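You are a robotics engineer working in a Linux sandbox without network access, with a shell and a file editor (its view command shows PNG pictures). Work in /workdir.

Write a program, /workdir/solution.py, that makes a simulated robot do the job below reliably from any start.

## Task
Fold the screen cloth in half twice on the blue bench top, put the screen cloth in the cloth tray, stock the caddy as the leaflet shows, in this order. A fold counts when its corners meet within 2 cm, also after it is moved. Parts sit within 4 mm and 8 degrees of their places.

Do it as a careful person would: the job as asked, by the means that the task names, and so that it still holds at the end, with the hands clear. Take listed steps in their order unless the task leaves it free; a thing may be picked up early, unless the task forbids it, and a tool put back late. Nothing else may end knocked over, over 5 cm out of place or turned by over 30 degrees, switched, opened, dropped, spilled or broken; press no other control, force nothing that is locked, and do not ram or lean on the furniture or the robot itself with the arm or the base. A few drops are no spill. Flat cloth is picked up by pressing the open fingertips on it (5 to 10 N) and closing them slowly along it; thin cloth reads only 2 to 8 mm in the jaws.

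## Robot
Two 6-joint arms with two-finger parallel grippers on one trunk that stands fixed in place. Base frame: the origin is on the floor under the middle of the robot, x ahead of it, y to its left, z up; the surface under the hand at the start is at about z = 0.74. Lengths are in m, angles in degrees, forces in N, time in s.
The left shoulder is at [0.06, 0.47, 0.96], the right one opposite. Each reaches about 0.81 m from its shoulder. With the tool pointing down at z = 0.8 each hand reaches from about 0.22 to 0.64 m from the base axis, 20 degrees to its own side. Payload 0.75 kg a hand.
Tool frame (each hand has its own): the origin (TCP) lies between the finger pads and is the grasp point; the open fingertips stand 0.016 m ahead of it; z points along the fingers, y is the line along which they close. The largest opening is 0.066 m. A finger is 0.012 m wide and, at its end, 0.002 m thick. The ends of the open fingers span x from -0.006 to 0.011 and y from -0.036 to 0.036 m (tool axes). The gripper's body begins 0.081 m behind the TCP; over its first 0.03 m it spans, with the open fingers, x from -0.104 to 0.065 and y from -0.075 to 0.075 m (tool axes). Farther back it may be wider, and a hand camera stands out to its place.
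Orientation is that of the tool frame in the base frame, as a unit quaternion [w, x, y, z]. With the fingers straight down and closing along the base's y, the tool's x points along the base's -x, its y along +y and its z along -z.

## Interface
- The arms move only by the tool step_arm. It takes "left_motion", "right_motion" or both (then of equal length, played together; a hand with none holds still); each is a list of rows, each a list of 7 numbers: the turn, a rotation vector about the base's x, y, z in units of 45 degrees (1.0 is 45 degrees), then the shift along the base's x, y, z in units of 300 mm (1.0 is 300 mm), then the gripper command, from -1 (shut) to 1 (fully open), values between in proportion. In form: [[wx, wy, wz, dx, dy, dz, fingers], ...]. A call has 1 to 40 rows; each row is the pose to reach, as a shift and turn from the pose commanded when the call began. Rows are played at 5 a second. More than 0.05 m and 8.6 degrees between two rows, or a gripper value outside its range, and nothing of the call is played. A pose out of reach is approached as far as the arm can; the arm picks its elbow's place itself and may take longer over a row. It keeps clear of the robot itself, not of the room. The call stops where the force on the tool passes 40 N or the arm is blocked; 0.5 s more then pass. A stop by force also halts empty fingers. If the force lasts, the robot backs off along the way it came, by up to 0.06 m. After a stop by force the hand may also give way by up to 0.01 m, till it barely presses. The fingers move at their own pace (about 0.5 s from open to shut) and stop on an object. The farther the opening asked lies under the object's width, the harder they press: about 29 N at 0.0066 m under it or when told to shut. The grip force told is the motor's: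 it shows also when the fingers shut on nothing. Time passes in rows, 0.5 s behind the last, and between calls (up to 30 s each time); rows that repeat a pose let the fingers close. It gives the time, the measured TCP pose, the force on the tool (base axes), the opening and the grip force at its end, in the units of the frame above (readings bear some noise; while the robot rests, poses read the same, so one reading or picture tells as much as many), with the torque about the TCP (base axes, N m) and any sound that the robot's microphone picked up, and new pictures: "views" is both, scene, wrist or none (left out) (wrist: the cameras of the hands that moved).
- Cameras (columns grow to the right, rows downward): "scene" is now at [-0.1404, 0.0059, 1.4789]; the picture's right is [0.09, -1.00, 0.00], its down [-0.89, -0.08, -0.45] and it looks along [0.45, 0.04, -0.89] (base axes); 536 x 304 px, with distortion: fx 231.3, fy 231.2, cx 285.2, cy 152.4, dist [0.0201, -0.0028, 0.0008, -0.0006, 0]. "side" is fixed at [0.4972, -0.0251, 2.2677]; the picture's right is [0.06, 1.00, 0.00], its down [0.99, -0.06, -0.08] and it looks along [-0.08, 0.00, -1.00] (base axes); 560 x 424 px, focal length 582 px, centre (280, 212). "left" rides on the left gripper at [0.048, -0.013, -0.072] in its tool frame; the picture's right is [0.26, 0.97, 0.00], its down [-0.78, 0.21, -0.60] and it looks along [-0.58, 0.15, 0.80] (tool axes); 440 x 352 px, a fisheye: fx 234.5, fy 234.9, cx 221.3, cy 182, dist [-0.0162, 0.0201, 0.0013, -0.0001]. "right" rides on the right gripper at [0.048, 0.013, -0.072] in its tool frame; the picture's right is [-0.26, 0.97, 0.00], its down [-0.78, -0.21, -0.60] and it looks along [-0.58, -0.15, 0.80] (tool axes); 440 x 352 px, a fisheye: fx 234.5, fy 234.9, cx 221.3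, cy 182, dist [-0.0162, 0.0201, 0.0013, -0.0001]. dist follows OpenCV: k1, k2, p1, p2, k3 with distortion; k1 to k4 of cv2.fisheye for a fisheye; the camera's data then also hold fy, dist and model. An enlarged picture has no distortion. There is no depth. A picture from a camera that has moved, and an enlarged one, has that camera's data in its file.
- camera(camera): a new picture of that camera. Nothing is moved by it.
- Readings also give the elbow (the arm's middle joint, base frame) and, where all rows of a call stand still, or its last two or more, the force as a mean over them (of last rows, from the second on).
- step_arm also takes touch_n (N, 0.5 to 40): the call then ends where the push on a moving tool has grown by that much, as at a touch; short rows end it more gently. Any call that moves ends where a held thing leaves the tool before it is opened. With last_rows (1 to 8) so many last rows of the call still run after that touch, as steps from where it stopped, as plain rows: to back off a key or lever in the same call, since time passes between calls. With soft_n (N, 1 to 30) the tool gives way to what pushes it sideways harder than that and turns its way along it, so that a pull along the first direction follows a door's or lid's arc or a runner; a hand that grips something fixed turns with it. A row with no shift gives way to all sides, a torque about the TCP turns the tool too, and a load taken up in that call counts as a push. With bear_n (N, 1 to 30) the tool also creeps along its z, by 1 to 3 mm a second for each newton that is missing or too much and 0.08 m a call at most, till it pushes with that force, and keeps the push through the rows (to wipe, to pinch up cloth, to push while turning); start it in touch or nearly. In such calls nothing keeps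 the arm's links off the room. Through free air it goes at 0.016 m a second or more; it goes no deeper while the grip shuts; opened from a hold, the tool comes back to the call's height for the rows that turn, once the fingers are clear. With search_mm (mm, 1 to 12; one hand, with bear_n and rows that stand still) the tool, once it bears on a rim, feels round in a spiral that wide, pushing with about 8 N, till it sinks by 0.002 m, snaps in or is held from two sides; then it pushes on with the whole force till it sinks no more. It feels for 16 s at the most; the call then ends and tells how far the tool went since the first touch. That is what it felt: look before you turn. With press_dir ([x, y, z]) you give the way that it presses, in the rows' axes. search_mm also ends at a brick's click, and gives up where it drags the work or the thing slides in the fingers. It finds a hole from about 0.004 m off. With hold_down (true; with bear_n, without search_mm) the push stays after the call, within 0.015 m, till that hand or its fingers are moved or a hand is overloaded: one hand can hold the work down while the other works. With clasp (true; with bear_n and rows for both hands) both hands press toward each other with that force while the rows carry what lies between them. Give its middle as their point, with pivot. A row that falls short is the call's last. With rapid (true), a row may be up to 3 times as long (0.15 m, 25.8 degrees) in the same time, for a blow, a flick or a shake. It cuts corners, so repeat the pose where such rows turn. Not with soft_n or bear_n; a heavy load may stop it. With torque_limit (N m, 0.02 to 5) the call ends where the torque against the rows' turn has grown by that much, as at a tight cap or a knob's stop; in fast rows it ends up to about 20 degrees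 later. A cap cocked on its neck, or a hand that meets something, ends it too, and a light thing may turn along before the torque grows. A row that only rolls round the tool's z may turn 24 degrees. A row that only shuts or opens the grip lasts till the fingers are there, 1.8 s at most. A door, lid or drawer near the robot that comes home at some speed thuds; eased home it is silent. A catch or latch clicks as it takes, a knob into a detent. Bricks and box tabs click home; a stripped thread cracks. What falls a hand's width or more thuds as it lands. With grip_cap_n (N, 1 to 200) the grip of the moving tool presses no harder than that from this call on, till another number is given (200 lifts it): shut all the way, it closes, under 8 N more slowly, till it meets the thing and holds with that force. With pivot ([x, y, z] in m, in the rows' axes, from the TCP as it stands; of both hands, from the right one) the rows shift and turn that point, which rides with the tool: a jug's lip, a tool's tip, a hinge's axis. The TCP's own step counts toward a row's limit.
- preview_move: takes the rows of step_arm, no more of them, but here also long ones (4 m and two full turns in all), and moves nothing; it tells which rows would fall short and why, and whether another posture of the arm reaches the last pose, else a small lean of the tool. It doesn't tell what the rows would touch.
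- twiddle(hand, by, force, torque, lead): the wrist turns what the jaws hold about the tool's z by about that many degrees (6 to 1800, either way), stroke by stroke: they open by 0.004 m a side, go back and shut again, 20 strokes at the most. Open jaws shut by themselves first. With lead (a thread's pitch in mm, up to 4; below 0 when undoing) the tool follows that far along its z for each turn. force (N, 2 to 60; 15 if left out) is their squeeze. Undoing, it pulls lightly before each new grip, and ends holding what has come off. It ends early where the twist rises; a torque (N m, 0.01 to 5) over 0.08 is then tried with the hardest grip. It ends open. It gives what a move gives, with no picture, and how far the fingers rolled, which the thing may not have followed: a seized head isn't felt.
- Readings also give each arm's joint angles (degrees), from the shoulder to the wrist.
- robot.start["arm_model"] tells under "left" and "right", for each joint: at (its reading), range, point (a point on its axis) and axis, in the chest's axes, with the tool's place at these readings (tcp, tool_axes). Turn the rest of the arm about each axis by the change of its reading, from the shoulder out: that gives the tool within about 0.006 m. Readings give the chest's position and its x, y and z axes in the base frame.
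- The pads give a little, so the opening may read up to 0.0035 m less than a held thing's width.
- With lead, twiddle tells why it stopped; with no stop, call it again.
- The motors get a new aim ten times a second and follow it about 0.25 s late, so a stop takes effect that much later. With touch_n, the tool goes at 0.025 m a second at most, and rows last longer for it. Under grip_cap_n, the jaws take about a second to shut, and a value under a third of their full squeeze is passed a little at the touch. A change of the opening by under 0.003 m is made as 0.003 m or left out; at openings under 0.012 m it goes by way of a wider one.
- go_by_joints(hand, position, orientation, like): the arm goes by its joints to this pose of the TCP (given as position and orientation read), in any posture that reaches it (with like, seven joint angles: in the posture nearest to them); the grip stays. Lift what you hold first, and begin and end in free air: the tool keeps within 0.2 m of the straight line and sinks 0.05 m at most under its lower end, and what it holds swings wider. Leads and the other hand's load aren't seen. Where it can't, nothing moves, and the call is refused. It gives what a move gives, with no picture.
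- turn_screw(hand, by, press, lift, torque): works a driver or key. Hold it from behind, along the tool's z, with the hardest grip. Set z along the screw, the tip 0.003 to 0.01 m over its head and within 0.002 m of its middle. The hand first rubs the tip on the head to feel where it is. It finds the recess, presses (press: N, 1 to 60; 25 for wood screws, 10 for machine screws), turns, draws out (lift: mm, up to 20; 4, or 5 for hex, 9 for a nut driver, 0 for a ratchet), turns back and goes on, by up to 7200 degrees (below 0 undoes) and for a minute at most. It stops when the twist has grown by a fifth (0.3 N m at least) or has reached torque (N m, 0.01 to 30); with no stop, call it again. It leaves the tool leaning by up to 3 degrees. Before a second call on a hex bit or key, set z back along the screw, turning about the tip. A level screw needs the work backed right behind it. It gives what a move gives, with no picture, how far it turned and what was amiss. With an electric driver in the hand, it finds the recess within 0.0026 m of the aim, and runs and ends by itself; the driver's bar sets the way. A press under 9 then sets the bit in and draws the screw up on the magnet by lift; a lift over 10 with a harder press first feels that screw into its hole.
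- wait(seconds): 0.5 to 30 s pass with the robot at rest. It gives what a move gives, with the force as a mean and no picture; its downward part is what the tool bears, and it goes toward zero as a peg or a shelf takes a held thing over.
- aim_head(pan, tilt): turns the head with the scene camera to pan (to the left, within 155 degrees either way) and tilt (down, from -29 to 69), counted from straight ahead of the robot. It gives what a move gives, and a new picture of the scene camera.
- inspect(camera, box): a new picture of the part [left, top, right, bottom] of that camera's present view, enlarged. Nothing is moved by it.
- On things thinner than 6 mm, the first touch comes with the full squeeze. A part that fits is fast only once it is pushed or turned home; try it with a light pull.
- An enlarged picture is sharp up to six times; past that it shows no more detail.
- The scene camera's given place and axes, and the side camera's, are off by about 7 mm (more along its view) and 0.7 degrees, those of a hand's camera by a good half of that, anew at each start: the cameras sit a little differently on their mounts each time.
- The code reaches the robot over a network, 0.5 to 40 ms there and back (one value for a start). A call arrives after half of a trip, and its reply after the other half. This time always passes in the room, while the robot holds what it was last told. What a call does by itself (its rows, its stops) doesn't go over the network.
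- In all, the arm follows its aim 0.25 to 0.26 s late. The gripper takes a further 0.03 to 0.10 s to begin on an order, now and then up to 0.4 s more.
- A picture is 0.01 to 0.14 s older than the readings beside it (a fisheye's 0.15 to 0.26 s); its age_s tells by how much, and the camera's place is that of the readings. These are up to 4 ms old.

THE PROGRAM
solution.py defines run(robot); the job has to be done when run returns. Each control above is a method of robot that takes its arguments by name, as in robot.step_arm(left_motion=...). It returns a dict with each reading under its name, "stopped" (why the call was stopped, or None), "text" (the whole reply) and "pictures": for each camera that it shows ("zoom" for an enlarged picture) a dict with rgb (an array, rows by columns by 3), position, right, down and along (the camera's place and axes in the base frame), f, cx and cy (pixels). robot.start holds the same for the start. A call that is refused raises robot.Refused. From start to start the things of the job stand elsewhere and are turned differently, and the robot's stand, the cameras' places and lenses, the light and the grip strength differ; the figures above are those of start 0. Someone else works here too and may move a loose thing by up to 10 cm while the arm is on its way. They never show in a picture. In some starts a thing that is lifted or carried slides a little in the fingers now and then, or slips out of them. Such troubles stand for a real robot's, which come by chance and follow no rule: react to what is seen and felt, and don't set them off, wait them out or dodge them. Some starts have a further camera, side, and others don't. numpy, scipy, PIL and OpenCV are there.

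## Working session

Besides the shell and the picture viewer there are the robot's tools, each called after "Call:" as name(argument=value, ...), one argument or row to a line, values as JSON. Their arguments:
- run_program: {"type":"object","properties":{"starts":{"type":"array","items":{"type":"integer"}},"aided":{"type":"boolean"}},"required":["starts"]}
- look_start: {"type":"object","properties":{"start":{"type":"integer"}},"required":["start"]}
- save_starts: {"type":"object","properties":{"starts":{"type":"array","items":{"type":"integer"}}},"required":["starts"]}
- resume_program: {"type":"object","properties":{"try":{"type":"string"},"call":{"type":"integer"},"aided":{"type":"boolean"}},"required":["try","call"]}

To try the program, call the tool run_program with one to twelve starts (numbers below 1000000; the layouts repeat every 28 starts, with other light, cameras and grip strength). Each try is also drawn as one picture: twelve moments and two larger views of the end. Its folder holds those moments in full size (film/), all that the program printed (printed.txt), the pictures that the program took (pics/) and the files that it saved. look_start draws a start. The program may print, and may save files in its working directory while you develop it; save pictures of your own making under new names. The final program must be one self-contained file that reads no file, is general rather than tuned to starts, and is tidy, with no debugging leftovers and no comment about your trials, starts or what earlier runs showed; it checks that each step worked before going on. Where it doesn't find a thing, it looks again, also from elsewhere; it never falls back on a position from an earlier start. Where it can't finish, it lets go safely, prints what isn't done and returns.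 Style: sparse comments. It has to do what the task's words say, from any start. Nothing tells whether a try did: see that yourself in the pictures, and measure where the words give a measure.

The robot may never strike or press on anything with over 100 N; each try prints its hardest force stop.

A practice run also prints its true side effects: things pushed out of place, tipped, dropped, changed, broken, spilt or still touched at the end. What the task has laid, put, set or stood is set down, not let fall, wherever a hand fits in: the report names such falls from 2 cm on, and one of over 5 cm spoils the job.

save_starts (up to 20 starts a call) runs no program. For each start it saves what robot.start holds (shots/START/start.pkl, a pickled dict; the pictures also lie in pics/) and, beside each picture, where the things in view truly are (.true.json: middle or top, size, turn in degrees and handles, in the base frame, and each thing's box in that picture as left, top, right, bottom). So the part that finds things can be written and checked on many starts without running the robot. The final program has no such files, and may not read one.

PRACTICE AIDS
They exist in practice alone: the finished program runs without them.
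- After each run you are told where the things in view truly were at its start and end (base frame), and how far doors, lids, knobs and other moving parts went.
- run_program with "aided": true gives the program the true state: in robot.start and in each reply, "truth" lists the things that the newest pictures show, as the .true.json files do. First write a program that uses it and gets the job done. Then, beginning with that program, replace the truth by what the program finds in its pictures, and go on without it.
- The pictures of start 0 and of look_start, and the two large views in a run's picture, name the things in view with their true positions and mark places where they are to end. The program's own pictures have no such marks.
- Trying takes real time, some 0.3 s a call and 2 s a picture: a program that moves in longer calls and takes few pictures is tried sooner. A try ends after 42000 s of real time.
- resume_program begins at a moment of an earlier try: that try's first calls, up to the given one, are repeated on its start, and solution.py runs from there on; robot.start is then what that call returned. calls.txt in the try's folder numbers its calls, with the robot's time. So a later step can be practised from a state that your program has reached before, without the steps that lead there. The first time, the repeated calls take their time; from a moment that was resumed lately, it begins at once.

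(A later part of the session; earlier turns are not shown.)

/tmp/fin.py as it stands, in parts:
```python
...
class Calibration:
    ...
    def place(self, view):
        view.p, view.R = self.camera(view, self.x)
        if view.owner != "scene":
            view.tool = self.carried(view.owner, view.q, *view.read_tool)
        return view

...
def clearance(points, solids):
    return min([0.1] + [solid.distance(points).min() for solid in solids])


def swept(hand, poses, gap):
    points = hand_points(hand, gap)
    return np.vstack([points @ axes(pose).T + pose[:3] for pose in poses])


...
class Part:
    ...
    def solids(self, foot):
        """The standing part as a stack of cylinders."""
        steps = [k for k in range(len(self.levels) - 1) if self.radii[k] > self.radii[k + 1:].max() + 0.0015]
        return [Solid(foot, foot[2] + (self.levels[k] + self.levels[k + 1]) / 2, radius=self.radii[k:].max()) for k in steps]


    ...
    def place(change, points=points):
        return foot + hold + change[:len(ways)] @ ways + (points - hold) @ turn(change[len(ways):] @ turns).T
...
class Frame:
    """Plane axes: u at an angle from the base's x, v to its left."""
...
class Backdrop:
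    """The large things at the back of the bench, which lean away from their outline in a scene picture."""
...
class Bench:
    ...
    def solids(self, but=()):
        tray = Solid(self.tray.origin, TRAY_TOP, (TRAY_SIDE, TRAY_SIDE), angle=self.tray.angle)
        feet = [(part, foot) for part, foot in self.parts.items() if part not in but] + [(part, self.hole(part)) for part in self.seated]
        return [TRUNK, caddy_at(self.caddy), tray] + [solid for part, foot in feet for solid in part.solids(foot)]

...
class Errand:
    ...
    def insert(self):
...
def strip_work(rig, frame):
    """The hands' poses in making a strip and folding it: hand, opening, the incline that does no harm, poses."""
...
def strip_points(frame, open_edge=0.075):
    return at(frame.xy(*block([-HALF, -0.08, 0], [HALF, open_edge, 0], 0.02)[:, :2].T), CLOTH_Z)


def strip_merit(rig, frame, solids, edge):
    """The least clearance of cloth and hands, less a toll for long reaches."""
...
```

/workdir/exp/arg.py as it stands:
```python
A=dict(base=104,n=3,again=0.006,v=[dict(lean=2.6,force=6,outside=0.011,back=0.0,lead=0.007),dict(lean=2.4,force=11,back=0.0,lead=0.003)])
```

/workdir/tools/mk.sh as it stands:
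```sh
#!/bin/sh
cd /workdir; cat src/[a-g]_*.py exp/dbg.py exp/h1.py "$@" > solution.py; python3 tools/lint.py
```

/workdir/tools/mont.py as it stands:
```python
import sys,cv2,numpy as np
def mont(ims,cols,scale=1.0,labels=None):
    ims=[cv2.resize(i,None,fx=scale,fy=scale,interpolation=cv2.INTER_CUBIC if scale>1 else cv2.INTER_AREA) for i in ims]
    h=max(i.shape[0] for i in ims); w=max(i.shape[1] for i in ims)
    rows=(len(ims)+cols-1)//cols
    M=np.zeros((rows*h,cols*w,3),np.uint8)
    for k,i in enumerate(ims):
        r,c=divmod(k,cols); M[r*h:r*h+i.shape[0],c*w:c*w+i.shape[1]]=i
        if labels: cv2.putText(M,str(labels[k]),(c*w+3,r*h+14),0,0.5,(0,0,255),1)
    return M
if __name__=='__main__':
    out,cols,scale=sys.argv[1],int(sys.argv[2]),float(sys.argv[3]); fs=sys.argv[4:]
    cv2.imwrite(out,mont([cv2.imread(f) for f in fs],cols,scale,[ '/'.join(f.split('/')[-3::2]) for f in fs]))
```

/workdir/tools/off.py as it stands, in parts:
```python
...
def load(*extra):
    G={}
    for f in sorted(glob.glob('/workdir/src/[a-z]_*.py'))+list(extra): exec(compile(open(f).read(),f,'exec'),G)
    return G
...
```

View /workdir/runs/113_start337/film.png

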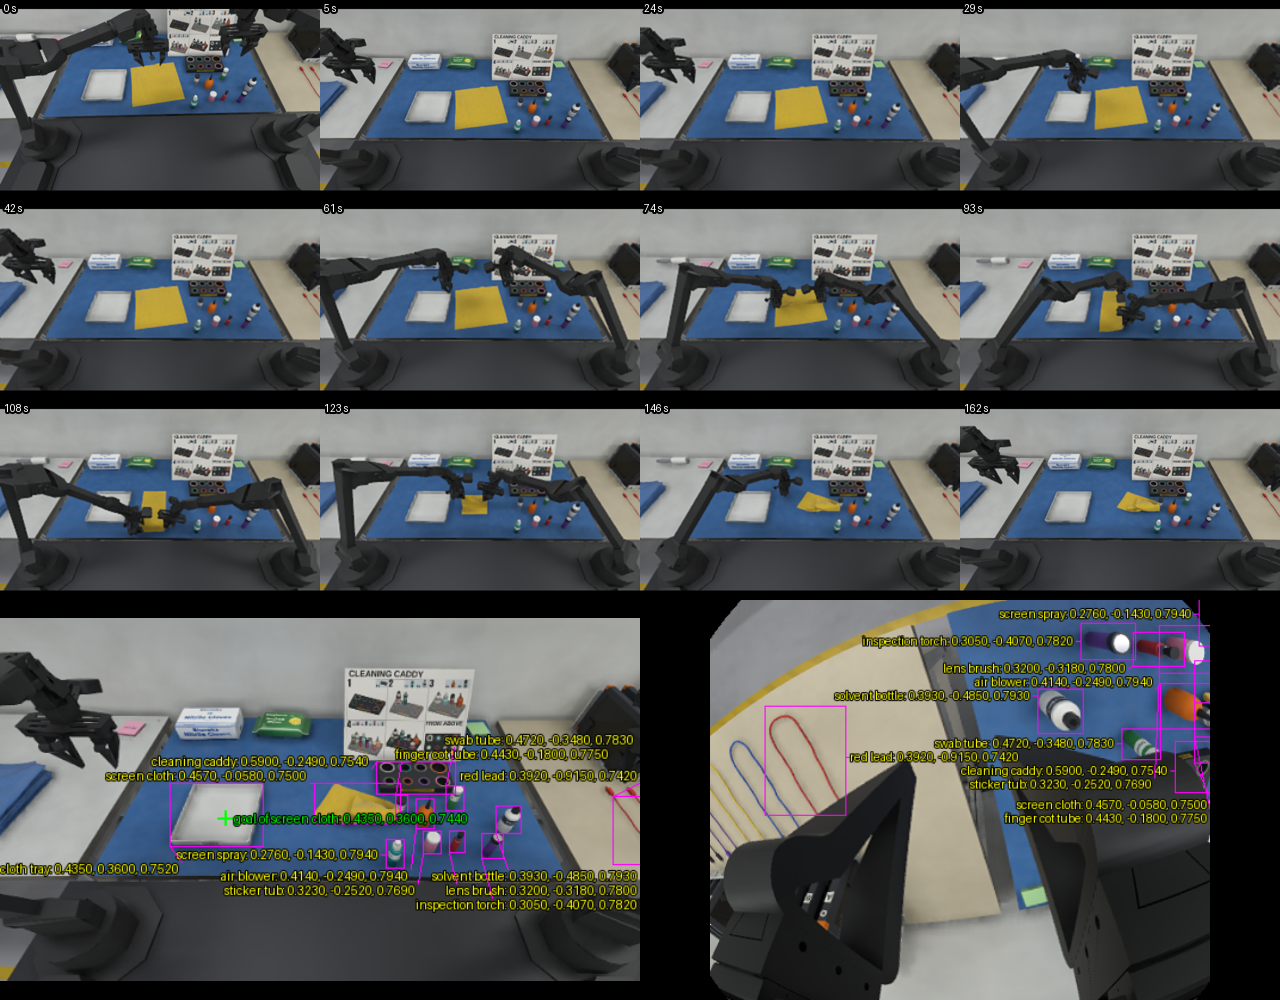

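```bash
cd /workdir; for d in runs/{070,081,084,113}_*; do h=$(grep -m1 "^N hang" $d/log.txt | cut -d' ' -f4-); f=$(grep -m1 "^C f1" $d/log.txt | cut -d' ' -f4-9); p=$(grep "^N pinch" $d/log.txt | tail -1| cut -d' ' -f4- | sed 's/  */ /g'); a=$(grep "^N plan" $d/log.txt | tail -1 | sed 's/.*\] \(-*[0-9.]*\) .*/\1/'); echo "${d##*/} $h | $f | $p | $a"; done | sed 's/_start/ /'
```

```text
070 85  | (6 2 2) (4 5 2) | [0.0024, 0.0021] [ 2.4 -2.1 0.4 -0.3 0.7 0.5] [ 5. 3.9 0.1 0. 0.1 -0.4] | 10.6
070 86  | (51 47 0) (2 1 2) | [0.0027, 0.0023] [-0.3 -1.7 0.1 -0.4 0.4 0.3] [ 2.1 0.5 0.4 -0.2 0.3 -0.5] | -3.2
070 87  | (6 7 1) (5 9 2) | [0.0025, 0.0032] [ 1.2 -0.9 1.9 -0.2 0.7 0.3] [ 2.2 1.9 1.3 0. 0.4 -0.4] | -3.2
070 88  | (12 4 2) (10 21 0) | [0.0025, 0.0023] [-0.1 -0.7 0.2 0.2 0.2 0.1] [ 0.6 5.6 0.6 0.3 1.1 -0.4] | 11.8
070 89  | (3 5 1) (2 1 2) | [0.0025, 0.0025] [ 2. -0.2 0.5 0.1 0.4 0.3] [ 2.8 2.9 0.5 0.2 0.2 -0.4] | 0.0
070 90  | (6 4 2) (5 4 2) | [0.0025, 0.0025] [ 2.3 -0.4 1.3 0.3 0.3 0.6] [ 1.3 4.3 -0.2 0.3 0.6 -0.7] | 21.0
070 91  | (4 5 1) (2 2 2) | [0.0025, 0.0023] [ 1.3 -1.2 -0.4 0.1 0.6 0.4] [ 2. 1. 2.1 0. 0.4 -0.5] | -3.2
070 92  | (4 5 1) (2 7 1) | [0.0024, 0.0024] [ 0.2 -1.5 0.9 -0. 0.2 0.5] [ 3.1 3.6 2.5 -0. 0.7 -0.4] | 12.2
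081 142 (145 -7 43) (151 -4 42) (-146 23 49) (-147 8 43) | (5 7 1) (4 4 2) | [0.0024, 0.0024] [ 1.9 -1.5 0.8 0.2 0.8 0.3] [ 2. -0.7 -0.3 -0.1 0.4 -0.3] | -3.2
081 144 (136 3 39) (143 4 39) (-147 2 40) (-157 -2 52) | (13 5 1) (11 31 0) | [0.0025, 0.0022] [ 0.8 -2.1 1.1 0. 0.3 0.6] [ 2.5 8. 4.4 0.5 0.4 -0.5] | 25.8
081 145 (143 3 43) (147 9 41) (-149 19 53) (-149 14 44) | (4 6 1) (2 1 2) | [0.0024, 0.0024] [ 0.1 -1.7 -0.3 -0.4 0.3 0.4] [ 1.7 1.1 0.7 0.2 0.3 -0.4] | 0.0
081 146 (137 0 39) (143 4 40) (-146 5 53) (-149 -5 51) | (5 6 1) (3 9 0) | [0.0051, 0.0024] [ 1.4 -0.1 -0.9 0. 0.2 0.2] [-0.3 4.4 -1.4 0.5 0.3 -0.3] | 22.6
081 152 (141 -10 41) (143 -6 39) (-149 15 47) (-150 8 41) | (4 7 1) (4 8 2) | [0.0025, 0.0025] [ 1.5 0.7 -0.4 0.2 0.3 0.5] [ 2. 4. -0.8 -0. 0.5 -0.2] | 1.6
081 153 (132 1 41) (150 -2 44) (-142 9 40) (-162 8 58) | (25 2 0) (24 43 0) | [0.0023, 0.0019] [0.3 0.5 0.1 0.1 0.2 0.1] [ 6.2 10. 2.5 -0.2 0.6 -0.7] | -4.4
081 154 (138 -14 41) (143 -13 41) (-150 13 45) (-149 4 39) | (8 7 2) (7 8 2) | [0.0025, 0.0023] [ 0.3 -0.8 1.6 0.2 0.2 0.3] [ 0.8 7.6 0.4 0.5 0.3 -0.2] | 9.2
081 158 (140 -12 42) (146 -8 41) (-151 14 44) (-151 7 37) | (3 6 1) (3 2 2) | [0.0023, 0.0023] [ 0.5 -0.1 -0.2 0. 0.2 0.4] [ 3.5 6.9 2.2 0.3 0.8 -0.5] | 6.0
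081 161 (142 6 42) (151 8 43) (-148 10 28) (-150 3 32) | (4 4 2) (4 9 2) | [0.0026, 0.002] [2.2 0.5 0.3 0.4 0.3 0.6] [ 4.4 6.6 0. -0. 0.5 -0.4] | 15.0
081 165 (137 -22 48) (141 -14 44) (-124 36 32) (-122 -9 18) | (1 9 1) (-52 47 4) | [0.0072, 0.0065] [ 2.3 -1.1 0.7 -0.1 0.3 0.4] [ 1.5 -0.4 0.2 0. 0. -0.1] | -1.2
081 167 (143 -0 42) (148 1 41) (-147 16 46) (-149 10 37) | (4 4 2) (2 3 2) | [0.0023, 0.0023] [ 0.3 -0.1 -0.4 -0.1 0.4 0.2] [ 0.2 1.4 0.7 -0.1 0.5 -0.3] | 4.2
081 179 (143 -4 42) (147 -2 40) (-148 26 43) (-148 3 36) | (2 9 0) (1 4 2) | [0.0026, 0.0023] [ 0.7 0.6 -0.3 0.4 0.4 0.4] [ 2.4 3.4 0. 0.1 0.6 -0.5] | 7.6
084 193 (148 -15 43) (155 -7 42) (-143 11 48) (-145 -2 37) | (7 6 2) (5 3 2) | [0.0024, 0.0024] [ 0.6 -1.1] [-1.5 0.1] -0.0 0.9 | 4.2
084 198 (143 -10 41) (146 -7 40) (-149 14 44) (-149 5 37) | (5 6 1) (5 7 0) | [0.0022, 0.0026] [-1.2 0.5] [-0.2 -1.4] -0.0 1.3 | -3.2
084 200 (141 -13 41) (146 -9 40) (-150 8 42) (-150 -8 37) | (3 5 1) (1 2 2) | [0.0024, 0.0024] [ 1.3 -0.6] [ 3.1 -1.1] 19.5 4.4 | 25.8
084 207 (143 -13 43) (146 -11 42) (-150 13 40) (-148 6 33) | (3 7 1) (1 3 1) | [0.0025, 0.0025] [0.5 0.2] [ 0.2 -2. ] 19.5 2.4 | 7.6
084 209 (140 -12 42) (143 -9 40) (-155 8 46) (-152 -13 39) | (2 8 0) (3 2 1) | [0.0026, 0.0022] [ 1.5 -0.5] [ 3.4 -2.8] 28.5 4.4 | -6.0
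084 221 (138 1 43) (141 26 45) (-124 20 56) (-154 5 34) | (9 4 2) (31 -6 2) | [0.0025, 0.0024] [ 0.8 -1. ] [0.2 0.1] -0.0 2.5 | 0.0
113 336 (139 -7 39) (143 -6 38) (-151 15 55) (-150 7 46) | (4 5 2) (3 5 2) | [0.0025, 0.0025] [ 0.8 -0.6] [ 0.2 -0.8] -0.0 2.1 | 4.2
113 337 (144 -9 42) (147 -7 40) (-147 16 45) (-147 10 36) | (3 3 1) (1 2 2) | [0.0024, 0.0024] [-0.1 1.2] [-1.5 -1. ] 3.0 3.0 | 4.2
113 338 (141 -10 42) (148 -5 40) (-150 18 45) (-150 3 37) | (22 16 0) (4 2 2) | [0.0025, 0.0047] [ 0.4 -1.8] [-2.5 -2.1] -0.0 0.7 | 0.0
113 339 (147 1 43) (151 2 42) (-146 16 42) (-146 5 35) | (2 10 1) (1 3 2) | [0.0025, 0.0025] [0.8 0.2] [-2.2 -0.8] -0.0 2.2 | -3.2
113 340 (142 -0 40) (148 1 39) (-150 14 42) (-150 7 38) | (0 10 1) (1 2 2) | [0.0026, 0.0026] [0.6 1. ] [0.6 0. ] 19.5 2.8 | 25.8
113 341 (140 4 41) (145 9 41) (-151 19 62) (-152 13 52) | (4 1 2) (3 1 2) | [0.0024, 0.0024] [ 0.5 -3. ] [-0.2 -1.7] -0.0 1.8 | 0.0
113 342 (140 -7 39) (144 -1 38) (-150 15 55) (-149 6 48) | (5 8 1) (4 7 2) | [0.0024, 0.0024] [ 0.1 -0.4] [1.8 2.1] 9.0 1.4 | 11.8
113 343 (141 -9 41) (144 -4 40) (-148 10 52) (-149 0 44) | (18 19 0) (1 2 1) | [0.0023, 0.0026] [-0.6 -1.3] [-1.4 0.3] -0.0 2.0 | -3.2
113 344 (142 -7 40) (147 -5 39) (-147 12 52) (-149 5 46) | (4 6 1) (4 7 2) | [0.0025, 0.0025] [-1.5 0.4] [ 1.2 -3.3] 10.5 5.9 | 12.2
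113 345 (142 -4 39) (149 1 38) (-148 10 50) (-147 1 46) | (4 5 1) (4 7 2) | [0.0026, 0.0026] [ 0.4 -1. ] [-1.8 -0.9] -0.0 1.2 | 12.2
113 346 (141 -9 39) (149 -5 39) (-149 19 43) (-150 6 39) | (4 9 0) (4 6 2) | [0.0025, 0.0023] [ 0.6 -1.4] [1.6 1.3] 15.0 2.3 | 22.6
113 347 (142 -9 41) (145 -8 39) (-153 14 49) (-151 4 41) | (1 10 0) (0 2 2) | [0.0025, 0.0025] [ 1. -0.] [ 0.2 -1.1] 19.5 2.8 | 2.8
```

```bash
cd /workdir; ls runs/113_start338/s_05*z.png runs/113_start343/s_05*z.png runs/113_start336/s_0[67]*z.png; grep -n "hang" runs/113_start3{38,43,36}/log.txt
```

```text
runs/113_start336/s_070z.png
runs/113_start336/s_075z.png
runs/113_start336/s_076z.png
runs/113_start338/s_053z.png
runs/113_start338/s_058z.png
runs/113_start338/s_059z.png
runs/113_start343/s_057z.png
runs/113_start338/log.txt:6:N hang #52 (141 -10 42) (148 -5 40) (-150 18 45) (-150 3 37)
runs/113_start343/log.txt:7:N hang #56 (141 -9 41) (144 -4 40) (-148 10 52) (-149 0 44)
runs/113_start336/log.txt:13:N hang #69 (139 -7 39) (143 -6 38) (-151 15 55) (-150 7 46)
```

```bash
cd /workdir; python3 tools/mont.py v/m1.png 3 0.75 runs/113_start338/s_053z.png runs/113_start338/s_059z.png runs/113_start338/s_075z.png runs/113_start343/s_057z.png runs/113_start343/s_063z.png runs/113_start343/s_083z.png runs/113_start336/s_070z.png runs/113_start336/s_076z.png runs/113_start336/s_091z.png; python3 -c "
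from PIL import Image; print(Image.open('/workdir/v/m1.png').size)"
```

```text
(1206, 690)
```

View /workdir/v/m1.png

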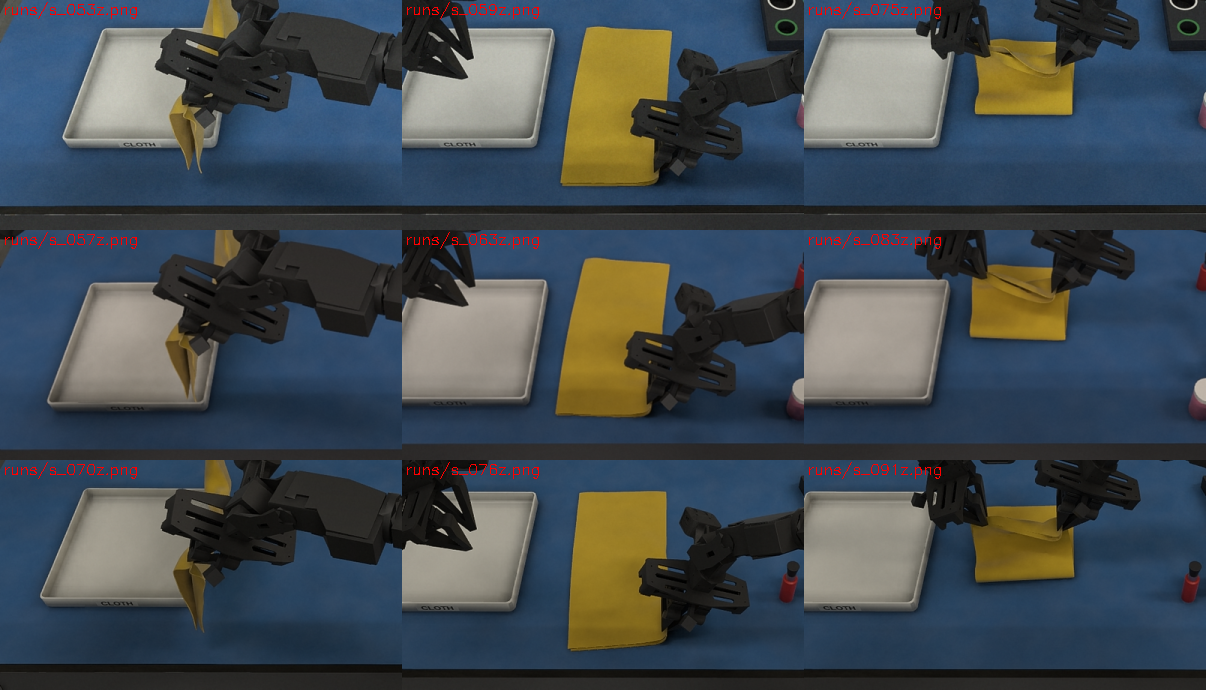

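```bash
cd /workdir; cat > /tmp/a.py <<'E'
import glob,re,pickle,numpy as np
for d in sorted(glob.glob('/workdir/runs/0[78][014]_*')+glob.glob('/workdir/runs/113_*')):
    L=open(d+'/log.txt').read()
    p=re.findall(r'N plan #\d+ \[\s*([-\d.]+)\s+([-\d.]+)\s*\] ([-\d.]+)',L); f=re.findall(r'C f1 #\d+ (\(.*?\))',L)
    if not p or not f: continue
    x,y,a=map(float,p[-1]); k=sorted(glob.glob(d+'/k_*z.pkl'))[-1]; T=pickle.load(open(k,'rb'))['truth']; t=np.array(T['cloth tray inside']['top'][:2])*1000
    u=np.array([np.cos(np.radians(a)),np.sin(np.radians(a))]); v=np.array([-u[1],u[0]])
    cs=[t+[-110,-110]-[x,y],t+[110,-110]-[x,y]]
    print(d[-12:],f[0],a,'tray corners s,t',[(round(c@u),round(c@v)) for c in cs])
E
python3 /tmp/a.py
```

```text
/070_start85 (6 2 2) 10.6 tray corners s,t [(-79, 150), (138, 110)]
/070_start86 (51 47 0) -3.2 tray corners s,t [(-88, 111), (131, 124)]
/070_start87 (6 7 1) -3.2 tray corners s,t [(-88, 113), (131, 125)]
/070_start88 (12 4 2) 11.8 tray corners s,t [(-112, 255), (103, 210)]
/070_start89 (3 5 1) 0.0 tray corners s,t [(-62, 110), (158, 110)]
/070_start90 (6 4 2) 21.0 tray corners s,t [(-57, 197), (148, 118)]
/070_start91 (4 5 1) -3.2 tray corners s,t [(-138, 111), (81, 123)]
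/070_start92 (4 5 1) 12.2 tray corners s,t [(-64, 199), (151, 153)]
074_start116 (2 8 1) 10.8 tray corners s,t [(-94, 272), (122, 231)]
074_start120 (1 7 1) 12.2 tray corners s,t [(-65, 196), (150, 149)]
074_start121 (4 4 2) 12.2 tray corners s,t [(-75, 149), (140, 103)]
074_start123 (7 7 1) 7.4 tray corners s,t [(-105, 281), (113, 252)]
074_start124 (5 12 0) 0.0 tray corners s,t [(-136, 224), (84, 224)]
074_start125 (6 5 2) -6.0 tray corners s,t [(-157, 235), (61, 258)]
074_start129 (5 4 2) 12.2 tray corners s,t [(-123, 163), (92, 117)]
074_start132 (4 8 1) 12.2 tray corners s,t [(-124, 158), (91, 112)]
074_start133 (3 7 1) 15.0 tray corners s,t [(-85, 308), (127, 251)]
074_start137 (10 -2 2) 12.2 tray corners s,t [(-123, 163), (92, 117)]
074_start139 (6 5 2) 4.2 tray corners s,t [(-132, 156), (87, 140)]
081_start142 (5 7 1) -3.2 tray corners s,t [(-88, 114), (131, 126)]
081_start144 (13 5 1) 25.8 tray corners s,t [(-35, 284), (163, 188)]
081_start145 (4 6 1) 0.0 tray corners s,t [(-70, 112), (150, 112)]
081_start146 (5 6 1) 22.6 tray corners s,t [(-41, 204), (162, 120)]
081_start152 (4 7 1) 1.6 tray corners s,t [(-130, 233), (90, 226)]
081_start153 (25 2 0) -4.4 tray corners s,t [(-150, 234), (69, 251)]
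081_start154 (8 7 2) 9.2 tray corners s,t [(-113, 249), (105, 214)]
081_start158 (3 6 1) 6.0 tray corners s,t [(-76, 204), (143, 181)]
081_start161 (4 4 2) 15.0 tray corners s,t [(-90, 306), (123, 249)]
081_start165 (1 9 1) -1.2 tray corners s,t [(-139, 156), (81, 160)]
081_start167 (4 4 2) 4.2 tray corners s,t [(-132, 150), (87, 134)]
081_start179 (2 9 0) 7.6 tray corners s,t [(-104, 281), (114, 252)]
084_start193 (7 6 2) 4.2 tray corners s,t [(-132, 153), (87, 137)]
084_start198 (5 6 1) -3.2 tray corners s,t [(-88, 114), (131, 126)]
084_start200 (3 5 1) 25.8 tray corners s,t [(-35, 284), (163, 188)]
084_start207 (3 7 1) 7.6 tray corners s,t [(-103, 283), (115, 254)]
084_start209 (2 8 0) -6.0 tray corners s,t [(-158, 237), (61, 260)]
084_start221 (9 4 2) 0.0 tray corners s,t [(-136, 152), (84, 152)]
113_start336 (4 5 2) 4.2 tray corners s,t [(-82, 152), (137, 136)]
113_start337 (3 3 1) 4.2 tray corners s,t [(-83, 145), (137, 128)]
113_start338 (22 16 0) 0.0 tray corners s,t [(-90, 108), (130, 108)]
113_start339 (2 10 1) -3.2 tray corners s,t [(-88, 114), (131, 126)]
113_start340 (0 10 1) 25.8 tray corners s,t [(-35, 284), (163, 188)]
113_start341 (4 1 2) 0.0 tray corners s,t [(-70, 109), (150, 109)]
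113_start342 (5 8 1) 11.8 tray corners s,t [(-80, 186), (136, 141)]
113_start343 (18 19 0) -3.2 tray corners s,t [(-138, 109), (81, 121)]
113_start344 (4 6 1) 12.2 tray corners s,t [(-65, 195), (150, 149)]
113_start345 (4 5 1) 12.2 tray corners s,t [(-78, 152), (137, 105)]
113_start346 (4 9 0) 22.6 tray corners s,t [(-35, 217), (168, 132)]
113_start347 (1 10 0) 2.8 tray corners s,t [(-119, 269), (101, 258)]
```

```bash
cd /workdir; cat > tools/ost.py <<'E'
"""offline: load(run,start,tag) -> namespace g, rig, bench, more"""
import glob,os,types,sys
def load(run,start,tag='strip',extra=''):
    os.makedirs('/tmp/o_start%d'%start,exist_ok=True); os.chdir('/tmp/o_start%d'%start)
    src=''.join(open(f).read() for f in sorted(glob.glob('/workdir/src/[a-g]_*.py'))+['/workdir/exp/dbg.py','/workdir/exp/h1.py'])+extra
    g={'__name__':'x'}; exec(compile(src,'sol','exec'),g); g['FROM']=run
    r=g['restore'](types.SimpleNamespace(start={},Refused=Exception),tag); os.chdir('/workdir')
    return (types.SimpleNamespace(**g),g)+tuple(r)
E
cat > /tmp/a.py <<'E'
import sys; sys.path.insert(0,'/workdir/tools'); from ost import *; import numpy as np
for st in (338,339,341,343,345):
    S,g,rig,b,fr,_=load('113',st)
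    sol=b.solids()+[S.Backdrop(rig.calibration.place(rig.whole))]
    print(st,fr.origin.round(3),fr.angle)
    for dy in (0,-0.012,-0.024):
      best=None
      for dx in (-0.03,-0.015,0,0.015):
        for da in (-4,0,4,8):
          f=S.Frame(fr.origin+[dx,dy],fr.angle+da); 
          tr=S.clearance(S.strip_points(f,0.106),[sol[2]])
          m=S.strip_merit(rig,f,sol,b.edge)
          if tr>-dy-0.003 and (best is None or m>best[0]): best=m,f,tr
      if best is None: continue
      m,f,tr=best; w=S.strip_work(rig,f)
      print('  ',f.origin.round(3),round(f.angle,1),'merit %.1f tray %.0f'%(m*1000,tr*1000),[ '%s room %.0f inc %.0f str %.0f'%(h[0],1000*S.clearance(S.swept(h,p,gap),sol),max(map(S.incline,p)),1000*max(map(rig.arms[h].stretch,p))) for h,gap,_,p in w],'roll %.0f'%w[0][3][-1][5])
E
python3 /tmp/a.py
```

```text
338 [0.415 0.092] 0.0
   [0.415 0.092] 0.0 merit 18.5 tray 2 ['l room 100 inc 24 str 577', 'r room 40 inc 39 str 580', 'r room 37 inc 28 str 582', 'l room 25 inc 22 str 504', 'l room 33 inc 0 str 561'] roll 5
   [0.415 0.08 ] 0.0 merit 18.2 tray 14 ['l room 100 inc 25 str 581', 'r room 40 inc 36 str 579', 'r room 37 inc 27 str 579', 'l room 25 inc 22 str 510', 'l room 44 inc 0 str 568'] roll 7
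   [0.415 0.068] 0.0 merit 16.6 tray 26 ['l room 100 inc 28 str 579', 'r room 40 inc 33 str 578', 'r room 37 inc 26 str 576', 'l room 25 inc 22 str 517', 'l room 55 inc 0 str 575'] roll 9
339 [0.407 0.082] -3.2
   [0.407 0.082] -3.2 merit 19.0 tray 4 ['l room 100 inc 23 str 580', 'r room 30 inc 39 str 579', 'r room 24 inc 27 str 580', 'l room 20 inc 22 str 516', 'l room 44 inc 0 str 572'] roll 4
   [0.407 0.07 ] -3.2 merit 18.3 tray 16 ['l room 100 inc 25 str 581', 'r room 30 inc 36 str 578', 'r room 24 inc 26 str 577', 'l room 20 inc 22 str 523', 'l room 55 inc 0 str 579'] roll 7
   [0.407 0.058] -3.2 merit 16.8 tray 28 ['l room 100 inc 28 str 578', 'r room 30 inc 33 str 577', 'r room 24 inc 26 str 569', 'l room 20 inc 22 str 529', 'l room 63 inc 3 str 580'] roll 9
341 [0.445 0.091] 0.0
   [0.445 0.091] 0.0 merit 15.9 tray 0 ['l room 100 inc 28 str 581', 'r room 69 inc 42 str 581', 'r room 67 inc 30 str 579', 'l room 26 inc 22 str 498', 'l room 31 inc 0 str 555'] roll 9
   [0.445 0.079] 0.0 merit 15.7 tray 12 ['l room 100 inc 29 str 581', 'r room 69 inc 39 str 580', 'r room 67 inc 27 str 581', 'l room 31 inc 22 str 504', 'l room 42 inc 0 str 562'] roll 10
   [0.445 0.067] 0.0 merit 13.4 tray 24 ['l room 100 inc 32 str 580', 'r room 69 inc 36 str 579', 'r room 67 inc 26 str 578', 'l room 31 inc 22 str 510', 'l room 53 inc 0 str 569'] roll 13
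343 [0.407 0.084] -3.2
   [0.407 0.084] -3.2 merit 19.0 tray 1 ['l room 100 inc 23 str 581', 'r room 30 inc 39 str 581', 'r room 24 inc 27 str 580', 'l room 20 inc 22 str 519', 'l room 43 inc 0 str 574'] roll 4
   [0.407 0.072] -3.2 merit 18.3 tray 13 ['l room 100 inc 25 str 580', 'r room 30 inc 36 str 579', 'r room 24 inc 26 str 577', 'l room 20 inc 22 str 525', 'l room 54 inc 0 str 581'] roll 6
   [0.407 0.06 ] -3.2 merit 16.8 tray 25 ['l room 100 inc 28 str 579', 'r room 30 inc 33 str 579', 'r room 24 inc 26 str 569', 'l room 20 inc 22 str 531', 'l room 62 inc 3 str 582'] roll 9
345 [0.433 0.118] 12.2
   [0.433 0.118] 12.2 merit 19.3 tray -0 ['l room 100 inc 21 str 580', 'r room 67 inc 38 str 578', 'r room 27 inc 37 str 580', 'l room 24 inc 22 str 449', 'l room 33 inc 0 str 512'] roll 4
   [0.433 0.106] 12.2 merit 18.4 tray 12 ['l room 100 inc 23 str 578', 'r room 66 inc 35 str 577', 'r room 21 inc 35 str 580', 'l room 24 inc 22 str 455', 'l room 43 inc 0 str 519'] roll 6
   [0.448 0.094] 12.2 merit 15.9 tray 24 ['l room 100 inc 27 str 582', 'r room 66 inc 31 str 582', 'r room 27 inc 32 str 579', 'l room 34 inc 22 str 464', 'l room 57 inc 0 str 528'] roll 10
```

```bash
cd /workdir; for d in runs/113_*; do echo "${d##*start} $(grep -m1 '^C f1' $d/log.txt | cut -d' ' -f7-9,13-14) | $(grep -m1 '^N near' $d/log.txt | cut -d' ' -f4-) | $(grep -B3 -m1 '^N closed' $d/log.txt | grep -E 'land|closed' | cut -d' ' -f3- | tr '\n' ' ')" | sed 's/  */ /g'; done; for s in 336 340 339 342; do grep -E "^N land|^C take" runs/113_start$s/log.txt | head -2 | cut -d' ' -f3 | tr '\n' ' '; done
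```

```text
336 (3 5 2) (-150 65) | [-150. 67.5] | #84 [-7.3 3.1] None 4.7 2.8 #85 5.6 
337 (1 2 2) (-146 70) | [-146.4 69.8] | #64 [-6.5 4.2] None 3.7 2.9 #65 8.6 
338 (4 2 2) (-149 65) | [-148.2 63.6] | #68 [-7.3 5.2] None 2.3 2.9 #69 5.1 
339 (1 3 2) (-149 66) | [-148.9 69.2] | #70 [-7.5 2.8] None 3.9 3.0 #71 7.9 
340 (1 2 2) (-152 64) | [-151.4 65.9] | #94 [-8.1 4.1] None 3.4 3.0 #95 10.7 
341 (3 1 2) (-145 67) | [-145.1 66.5] | #89 [-7.6 3.9] None 4.0 3.0 #90 6.5 
342 (4 7 2) (-150 62) | [-149.1 68.3] | #85 [-6.8 3.6] None 2.9 2.7 #86 6.0 
343 (1 2 1) (-150 64) | [-148.9 67.9] | #72 [-6.3 3.9] None 3.7 2.8 #73 10.7 
344 (4 7 2) (-152 61) | [-152.7 68.9] | #87 [-6.5 3.1] None 5.2 2.9 #88 6.5 
345 (4 7 2) (-150 61) | [-148.9 68.6] | #70 [-7.6 4.2] None 5.1 2.8 #71 5.9 
346 (4 6 2) (-154 61) | [-151.2 67.2] | #69 [-8. 3.3] -7.9 2.6 2.7 #70 6.0 
347 (0 2 2) (-154 64) | [-153.8 65.8] | #68 [-7.9 2.3] None 4.5 2.9 #69 9.0 
#84 #87 #94 #101 #70 #77 #85 #88 
```

```bash
cd /workdir; r=runs/113_start; python3 tools/mont.py v/m1.png 4 0.72 ${r}336/s_084l.png ${r}342/s_085l.png ${r}340/s_094l.png ${r}339/s_070l.png ${r}336/s_087l.png ${r}342/s_088l.png ${r}340/s_101l.png ${r}339/s_077l.png  ${r}347/s_068l.png ${r}347/s_075l.png ${r}343/s_079l.png ${r}337/s_069l.png
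```

```text
(no output)
```

View /workdir/v/m1.png

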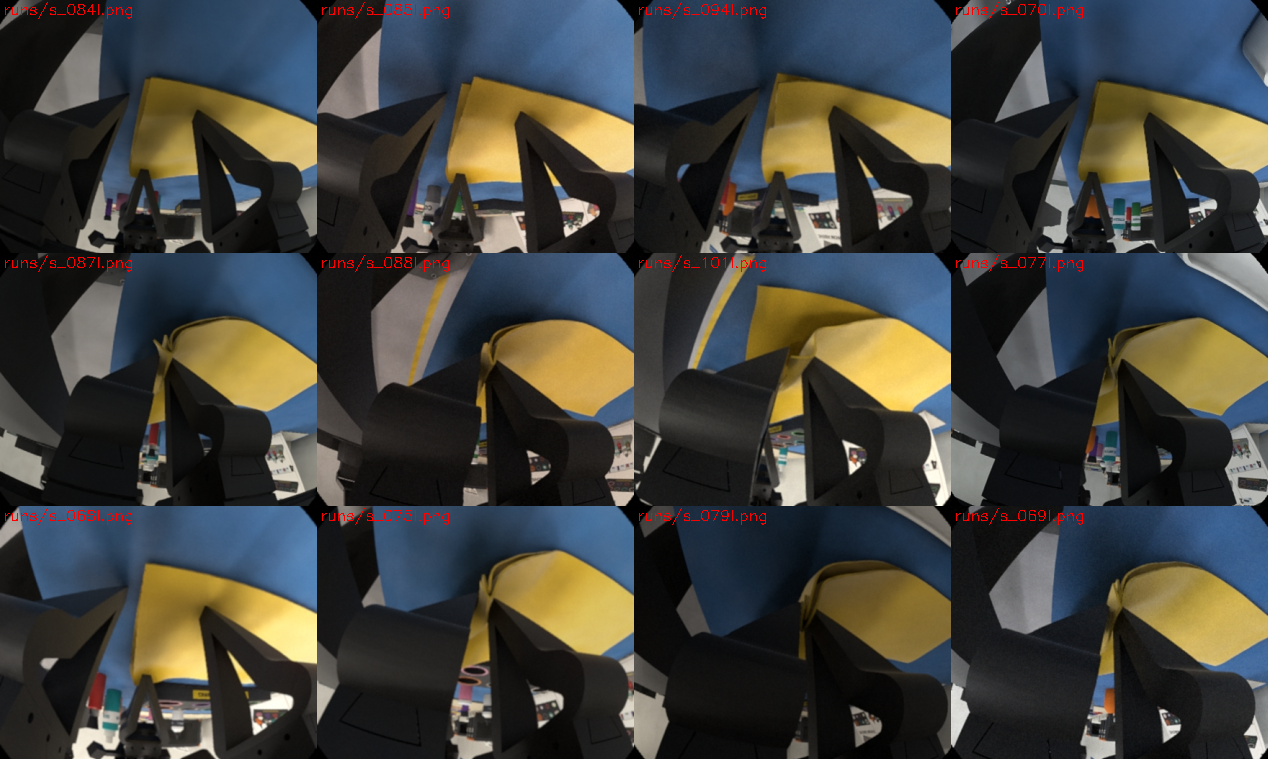

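```bash
cd /workdir; cat exp/e52.py; cat tools/arg2.sh; for d in runs/{085..109}_*; do echo "${d##*/} $(cat $d/log.txt | grep -vE '^SAVE|^R ' | cut -c1-150 | sed 's/  */ /g; s/c3,c2.*//' | tr '\n' '|' | cut -c1-330)"; done
```

```text
FROM='084'
RUN=int(os.getcwd().split('/')[-1].split('_')[0])
if 'v' in A: A=dict(A,**A['v'][((RUN-A['base'])//A.get('n',3))%len(A['v'])]); log('VAR',{k:v for k,v in A.items() if k not in('v','base','n')})
def tips(rig,tag):
    v=rig.wrist('left'); p=v.pixel(tip_of(rig.pose('left'))); h=75
    z=rig.wrist('left',[p[0]-h*1.25,p[1]-h*1.1,p[0]+h*1.25,p[1]+h*.9]); cv2.imwrite('t_%s.png'%tag,z.rgb[...,::-1].astype(np.uint8))
def run(robot):
    rig,bench,frame,corner=restore(robot,'strip'); gap=A.get('gap',0.044)
    straddle(rig, frame, open_corner, corner[0], corner[1] - A.get('inset',0.024), -1, gap, A.get('lean',2.2), A.get('force',7),A.get('outside',0.005))
    shift=gap/2-A.get('back',0.003)
    close_by(rig, frame.u, gap, shift,A.get('ramp',0),A.get('lead',0),A.get('cap',20)); tips(rig,'c')
    g0=rig.gap('left'); note('cloth',frame,'take',g0*1000)
    if g0>0.008 and A.get('again'):
        for k in range(2):
            rig.grip({'left':g0+A['again']},rest=1); rig.grip({'left':0.0},rest=2,grip_cap_n=200); log('again',rig.gap('left'))
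            if rig.gap('left')<0.007: break
    elif g0>0.008: rig.grip({'left':0.0},rest=3,grip_cap_n=200); log('harder',rig.gap('left'),rig.reading['left_grip_force'])
    tips(rig,'d')
    P={h:rig.pose(h) for h in HANDS}
    rig.move({h:[p+[*frame.u*0.005,0.025 if h=='left' else 0.017,0,0,0],p+[*frame.u*-0.02,0.055 if h=='left' else 0.047,0,0,0]] for h,p in P.items()},pace=0.01); tips(rig,'l')
    note('cloth',frame,'take',g0*1000,rig.gap('left')*1000)
#!/bin/sh
cd /workdir; echo "A=dict($2)" > exp/arg.py; tools/mk.sh exp/arg.py exp/$1.py
085_start198 N land #6 [-5.4 4.1] None 3.0 2.7|down # 6 left [ 0.275 0.137 0.759 -94.383 21.984 2.696] gap 0.044 F [-3.4, 6.6, 12.8] 0.1|k # 9 left [ 0.278 0.137 0.759 -94.476 21.881 2.793] gap 0.0381 F [-7.9, 6.4, 14.6] 0.1|k # 12 left [ 0.28 0.137 0.759 -94.416 21.978 2.868] gap 0.0318 F [-7.5, 8.5, 13.2] 0.1|k # 15 left [ 0.282 0.137 0.76
086_start200 N land #7 [-5.8 4.4] None 3.4 2.5|down # 7 left [ 0.287 0.091 0.759 -65.292 22.055 2.518] gap 0.0443 F [-4.6, 9.4, 11.2] 0.1|k # 10 left [ 0.289 0.092 0.76 -65.506 22.188 2.798] gap 0.0386 F [-3.6, 5.2, 12.3] 0.4|k # 13 left [ 0.29 0.093 0.759 -65.205 22.165 2.506] gap 0.0324 F [-4.6, 7.1, 10.9] 0.1|k # 16 left [ 0.292 0.093 0.7
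087_start207 N land #6 [-6. 4.1] None 3.0 2.6|down # 6 left [ 0.275 0.159 0.759 -83.961 22.371 2.636] gap 0.0445 F [-2.6, 6.5, 13.2] 0.1|k # 9 left [ 0.275 0.159 0.759 -83.791 21.912 2.664] gap 0.0382 F [-8.5, 7.9, 12.7] 0.1|k # 12 left [ 0.278 0.159 0.759 -83.77 22.115 2.498] gap 0.033 F [-8.5, 6.6, 11.4] 0.1|k # 15 left [ 0.281 0.159 0.759
088_start198 VAR {'lean': 2.8, 'force': 6}|N land #5 [-5.8 5.2] None 3.2 3.3|down # 5 left [ 0.275 0.138 0.759 -94.746 21.865 3.339] gap 0.0448 F [-3.5, 8.0, 14.6] 0.8|closed # 10 left [ 0.29 0.134 0.76 -94.909 22.208 3.219] gap 0.0059 F [-10.5, 6.4, 13.1] 26.3|C take #13 (-1 9 0) (-2 5 7) |
089_start200 VAR {'lean': 2.8, 'force': 6}|N land #5 [-5.4 3.8] -6.0 3.5 3.2|down # 5 left [ 0.288 0.091 0.759 -65.45 22.186 3.167] gap 0.0443 F [-3.6, 5.6, 11.3] 0.0|closed # 10 left [ 0.3 0.096 0.76 -65.907 22.58 2.885] gap 0.0105 F [-6.7, 5.9, 8.1] 18.2|harder 0.0086 25.0|C take #14 (0 8 1) (-2 -0 12) |
090_start207 VAR {'lean': 2.8, 'force': 6}|N land #5 [-6.1 3.3] -6.2 3.2 3.2|down # 5 left [ 0.275 0.158 0.759 -83.724 22.23 3.155] gap 0.0447 F [-5.5, 8.2, 10.9] 1.0|closed # 10 left [ 0.291 0.158 0.76 -84.06 22.302 3.034] gap 0.003 F [-6.7, 4.4, 9.5] 17.4|C take #13 (-4 10 0) (-2 5 -7) |
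091_start198 VAR {'gap': 0.04, 'lean': 2.8, 'force': 6}|N land #5 [-5.5 4.6] None 3.0 3.3|down # 5 left [ 0.273 0.138 0.759 -94.404 21.878 3.274] gap 0.0403 F [-4.1, 8.6, 11.6] 0.1|closed # 10 left [ 0.287 0.135 0.76 -94.74 21.694 3.335] gap 0.0052 F [-9.0, 7.6, 13.6] 19.3|C take #13 (-3 10 -1) (-1 5 5) |
092_start200 VAR {'gap': 0.04, 'lean': 2.8, 'force': 6}|N land #6 [-5.5 2.8] None 3.5 3.3|down # 6 left [ 0.286 0.089 0.759 -65.735 22.271 3.327] gap 0.0405 F [-3.7, 8.3, 14.0] 0.1|closed # 11 left [ 0.296 0.093 0.76 -65.705 22.381 2.813] gap 0.0103 F [-7.1, 7.2, 11.4] 18.0|harder 0.0089 28.5|C take #15 (-0 7 1) (22 -2 46) |
093_start207 VAR {'gap': 0.04, 'lean': 2.8, 'force': 6}|N land #5 [-5.4 3.8] -5.3 3.1 3.4|down # 5 left [ 0.273 0.159 0.759 -84.006 22.241 3.386] gap 0.0406 F [-3.3, 8.7, 11.7] 0.9|closed # 10 left [ 0.287 0.159 0.759 -84.055 22.294 3.042] gap 0.009 F [-9.4, 6.3, 9.0] 18.8|harder 0.009 18.6|C take #14 (-0 7 0) (-4 -0 9) |
094_start200 VAR {'lean': 2.6, 'force': 6, 'inset': 0.033}|N land #5 [-5.5 3.3] -6.3 3.4 2.9|down # 5 left [ 0.292 0.082 0.759 -65.514 22.285 2.94 ] gap 0.0443 F [-0.7, 1.9, 12.3] 0.0|closed # 10 left [ 0.305 0.088 0.76 -65.901 22.417 2.994] gap 0.007 F [-7.0, 5.4, 6.6] 19.4|C take #13 (-4 8 1) (-13 -2 0) |
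095_start207 VAR {'lean': 2.6, 'force': 6, 'inset': 0.033}|N land #5 [-6.1 4.2] -5.7 3.1 2.8|down # 5 left [ 0.276 0.15 0.759 -83.581 22.089 2.838] gap 0.0447 F [-4.0, 8.3, 12.9] 0.0|closed # 10 left [ 0.291 0.15 0.759 -84.262 22.222 3.201] gap 0.0036 F [-9.6, 2.7, 9.1] 17.3|C take #13 (-14 23 -1) (-7 2 5) |
096_start200 VAR {'lean': 2.6, 'force': 6, 'inset': 0.014}|N land #5 [-5.5 3.6] None 3.6 2.6|down # 5 left [ 0.283 0.1 0.76 -65.495 22.25 2.641] gap 0.0446 F [-2.4, 4.7, 10.8] 0.9|closed # 10 left [ 0.295 0.104 0.761 -65.625 22.665 2.649] gap 0.0065 F [-5.5, 3.4, 9.2] 18.1|C take #13 (-1 8 1) (-0 1 6) |
097_start207 VAR {'lean': 2.6, 'force': 6, 'inset': 0.014}|N land #5 [-6. 4.4] -6.2 3.2 2.9|down # 5 left [ 0.273 0.169 0.759 -83.825 22.002 2.893] gap 0.0447 F [-5.7, 7.5, 12.2] 0.8|closed # 10 left [ 0.29 0.169 0.76 -84.15 22.592 3.128] gap 0.0036 F [-7.8, 2.9, 11.1] 16.8|C take #13 (-18 28 -1) (-1 -1 1) |
098_start198 VAR {'gap': 0.035, 'lean': 2.3, 'force': 6, 'inset': 0.022, 'back': 0.0, 'lead': 0.002}|N land #5 [-5.7 4.5] None 3.4 2.7|down # 5 left [ 0.271 0.14 0.759 -94.457 21.808 2.705] gap 0.0355 F [-3.6, 6.0, 12.0] 0.1|closed # 10 left [ 0.285 0.136 0.76 -94.363 21.97 2.196] gap 0.0019 F [-11.1, 5.3, 10.8] 20.2|C take #13 (2 8 0) (20 -
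099_start200 VAR {'gap': 0.035, 'lean': 2.3, 'force': 6, 'inset': 0.022, 'back': 0.0, 'lead': 0.002}|N land #6 [-7. 3.5] -7.2 3.9 2.5|down # 6 left [ 0.281 0.09 0.76 -65.34 22.292 2.455] gap 0.0354 F [-1.0, 1.7, 10.9] 0.8|closed # 11 left [ 0.295 0.097 0.761 -65.67 22.316 1.819] gap 0.0016 F [-7.0, 5.7, 8.0] 20.1|C take #14 (-0 7 1) (23 -7 3
100_start207 VAR {'gap': 0.035, 'lean': 2.3, 'force': 6, 'inset': 0.022, 'back': 0.0, 'lead': 0.002}|N land #6 [-5.5 4.1] -5.4 2.8 2.6|down # 6 left [ 0.27 0.161 0.759 -83.7 21.709 2.648] gap 0.0351 F [-6.2, 8.4, 10.7] 0.0|closed # 11 left [ 0.286 0.16 0.759 -84.047 22.14 2.541] gap 0.004 F [-10.5, 4.6, 14.1] 17.1|C take #14 (1 7 1) (-1 2 8)
101_start198 VAR {'gap': 0.035, 'lean': 3.5, 'force': 6, 'inset': 0.022, 'back': 0.0, 'lead': 0.0, 'ramp': 1.0}|N land #6 [-5.4 4.2] None 3.1 4.0|down # 6 left [ 0.271 0.139 0.759 -94.7 21.696 3.986] gap 0.0352 F [-3.0, 5.2, 10.4] 0.1|closed # 11 left [ 0.283 0.137 0.76 -95.531 22.074 4.74 ] gap 0.0022 F [-11.7, 5.8, 14.5] 20.2|C take #14 (-
102_start200 VAR {'gap': 0.035, 'lean': 3.5, 'force': 6, 'inset': 0.022, 'back': 0.0, 'lead': 0.0, 'ramp': 1.0}|N land #5 [-6.1 4. ] -6.5 3.5 3.6|down # 5 left [ 0.282 0.09 0.759 -65.855 21.902 3.638] gap 0.0356 F [-4.8, 6.3, 11.2] 0.5|closed # 10 left [ 0.294 0.095 0.761 -66.565 22.348 4.739] gap 0.0024 F [-2.1, 0.8, 9.2] 20.2|C take #13 (-
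103_start207 VAR {'gap': 0.035, 'lean': 3.5, 'force': 6, 'inset': 0.022, 'back': 0.0, 'lead': 0.0, 'ramp': 1.0}|N land #6 [-6.4 5.4] -6.4 3.2 3.9|down # 6 left [ 0.269 0.162 0.759 -84.677 21.95 3.939] gap 0.0358 F [-6.5, 11.9, 18.6] 1.4|closed # 11 left [ 0.283 0.16 0.76 -84.998 22.399 4.58 ] gap 0.0034 F [-9.5, 5.2, 14.0] 16.8|C take #14 (-
104_start198 VAR {'again': 0.006, 'lean': 2.6, 'force': 6, 'outside': 0.011, 'back': 0.0, 'lead': 0.007}|N land #5 [-11.9 4. ] None 3.0 3.1|C take #8 (3 7 0) (-1 5 10) |C take #14 (2 6 0) (-1 5 10) |
105_start200 VAR {'again': 0.006, 'lean': 2.6, 'force': 6, 'outside': 0.011, 'back': 0.0, 'lead': 0.007}|N land #5 [-11.7 2.1] -11.4 3.4 2.9|C take #8 (-0 7 1) (3 1 15) |again 0.01|again 0.01|C take #18 (-0 7 1) (4 3 19) |
106_start207 VAR {'again': 0.006, 'lean': 2.6, 'force': 6, 'outside': 0.011, 'back': 0.0, 'lead': 0.007}|N land #5 [-12.1 5.9] -12.4 3.1 3.0|C take #8 (1 7 1) (-1 -1 3) |again 0.0083|again 0.0058|C take #18 (1 6 1) (-1 0 5) |
107_start198 VAR {'again': 0.006, 'lean': 2.4, 'force': 11, 'back': 0.0, 'lead': 0.003}|N land #6 [-5.6 4.6] None 2.8 2.8|C take #9 (3 8 0) (-2 3 14) |C take #15 (2 7 0) (-3 3 16) |
108_start200 VAR {'again': 0.006, 'lean': 2.4, 'force': 11, 'back': 0.0, 'lead': 0.003}|N land #6 [-6. 4.7] None 3.3 2.4|C take #9 (1 6 1) (-0 1 8) |again 0.0078|again 0.0081|C take #19 (1 6 1) (1 -0 8) |
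109_start207 VAR {'again': 0.006, 'lean': 2.4, 'force': 11, 'back': 0.0, 'lead': 0.003}|N land #6 [-7. 5.] -7.2 2.7 2.6|C take #9 (0 8 1) (-1 2 8) |again 0.0083|again 0.0081|C take #19 (1 7 1) (-2 -1 10) |
```

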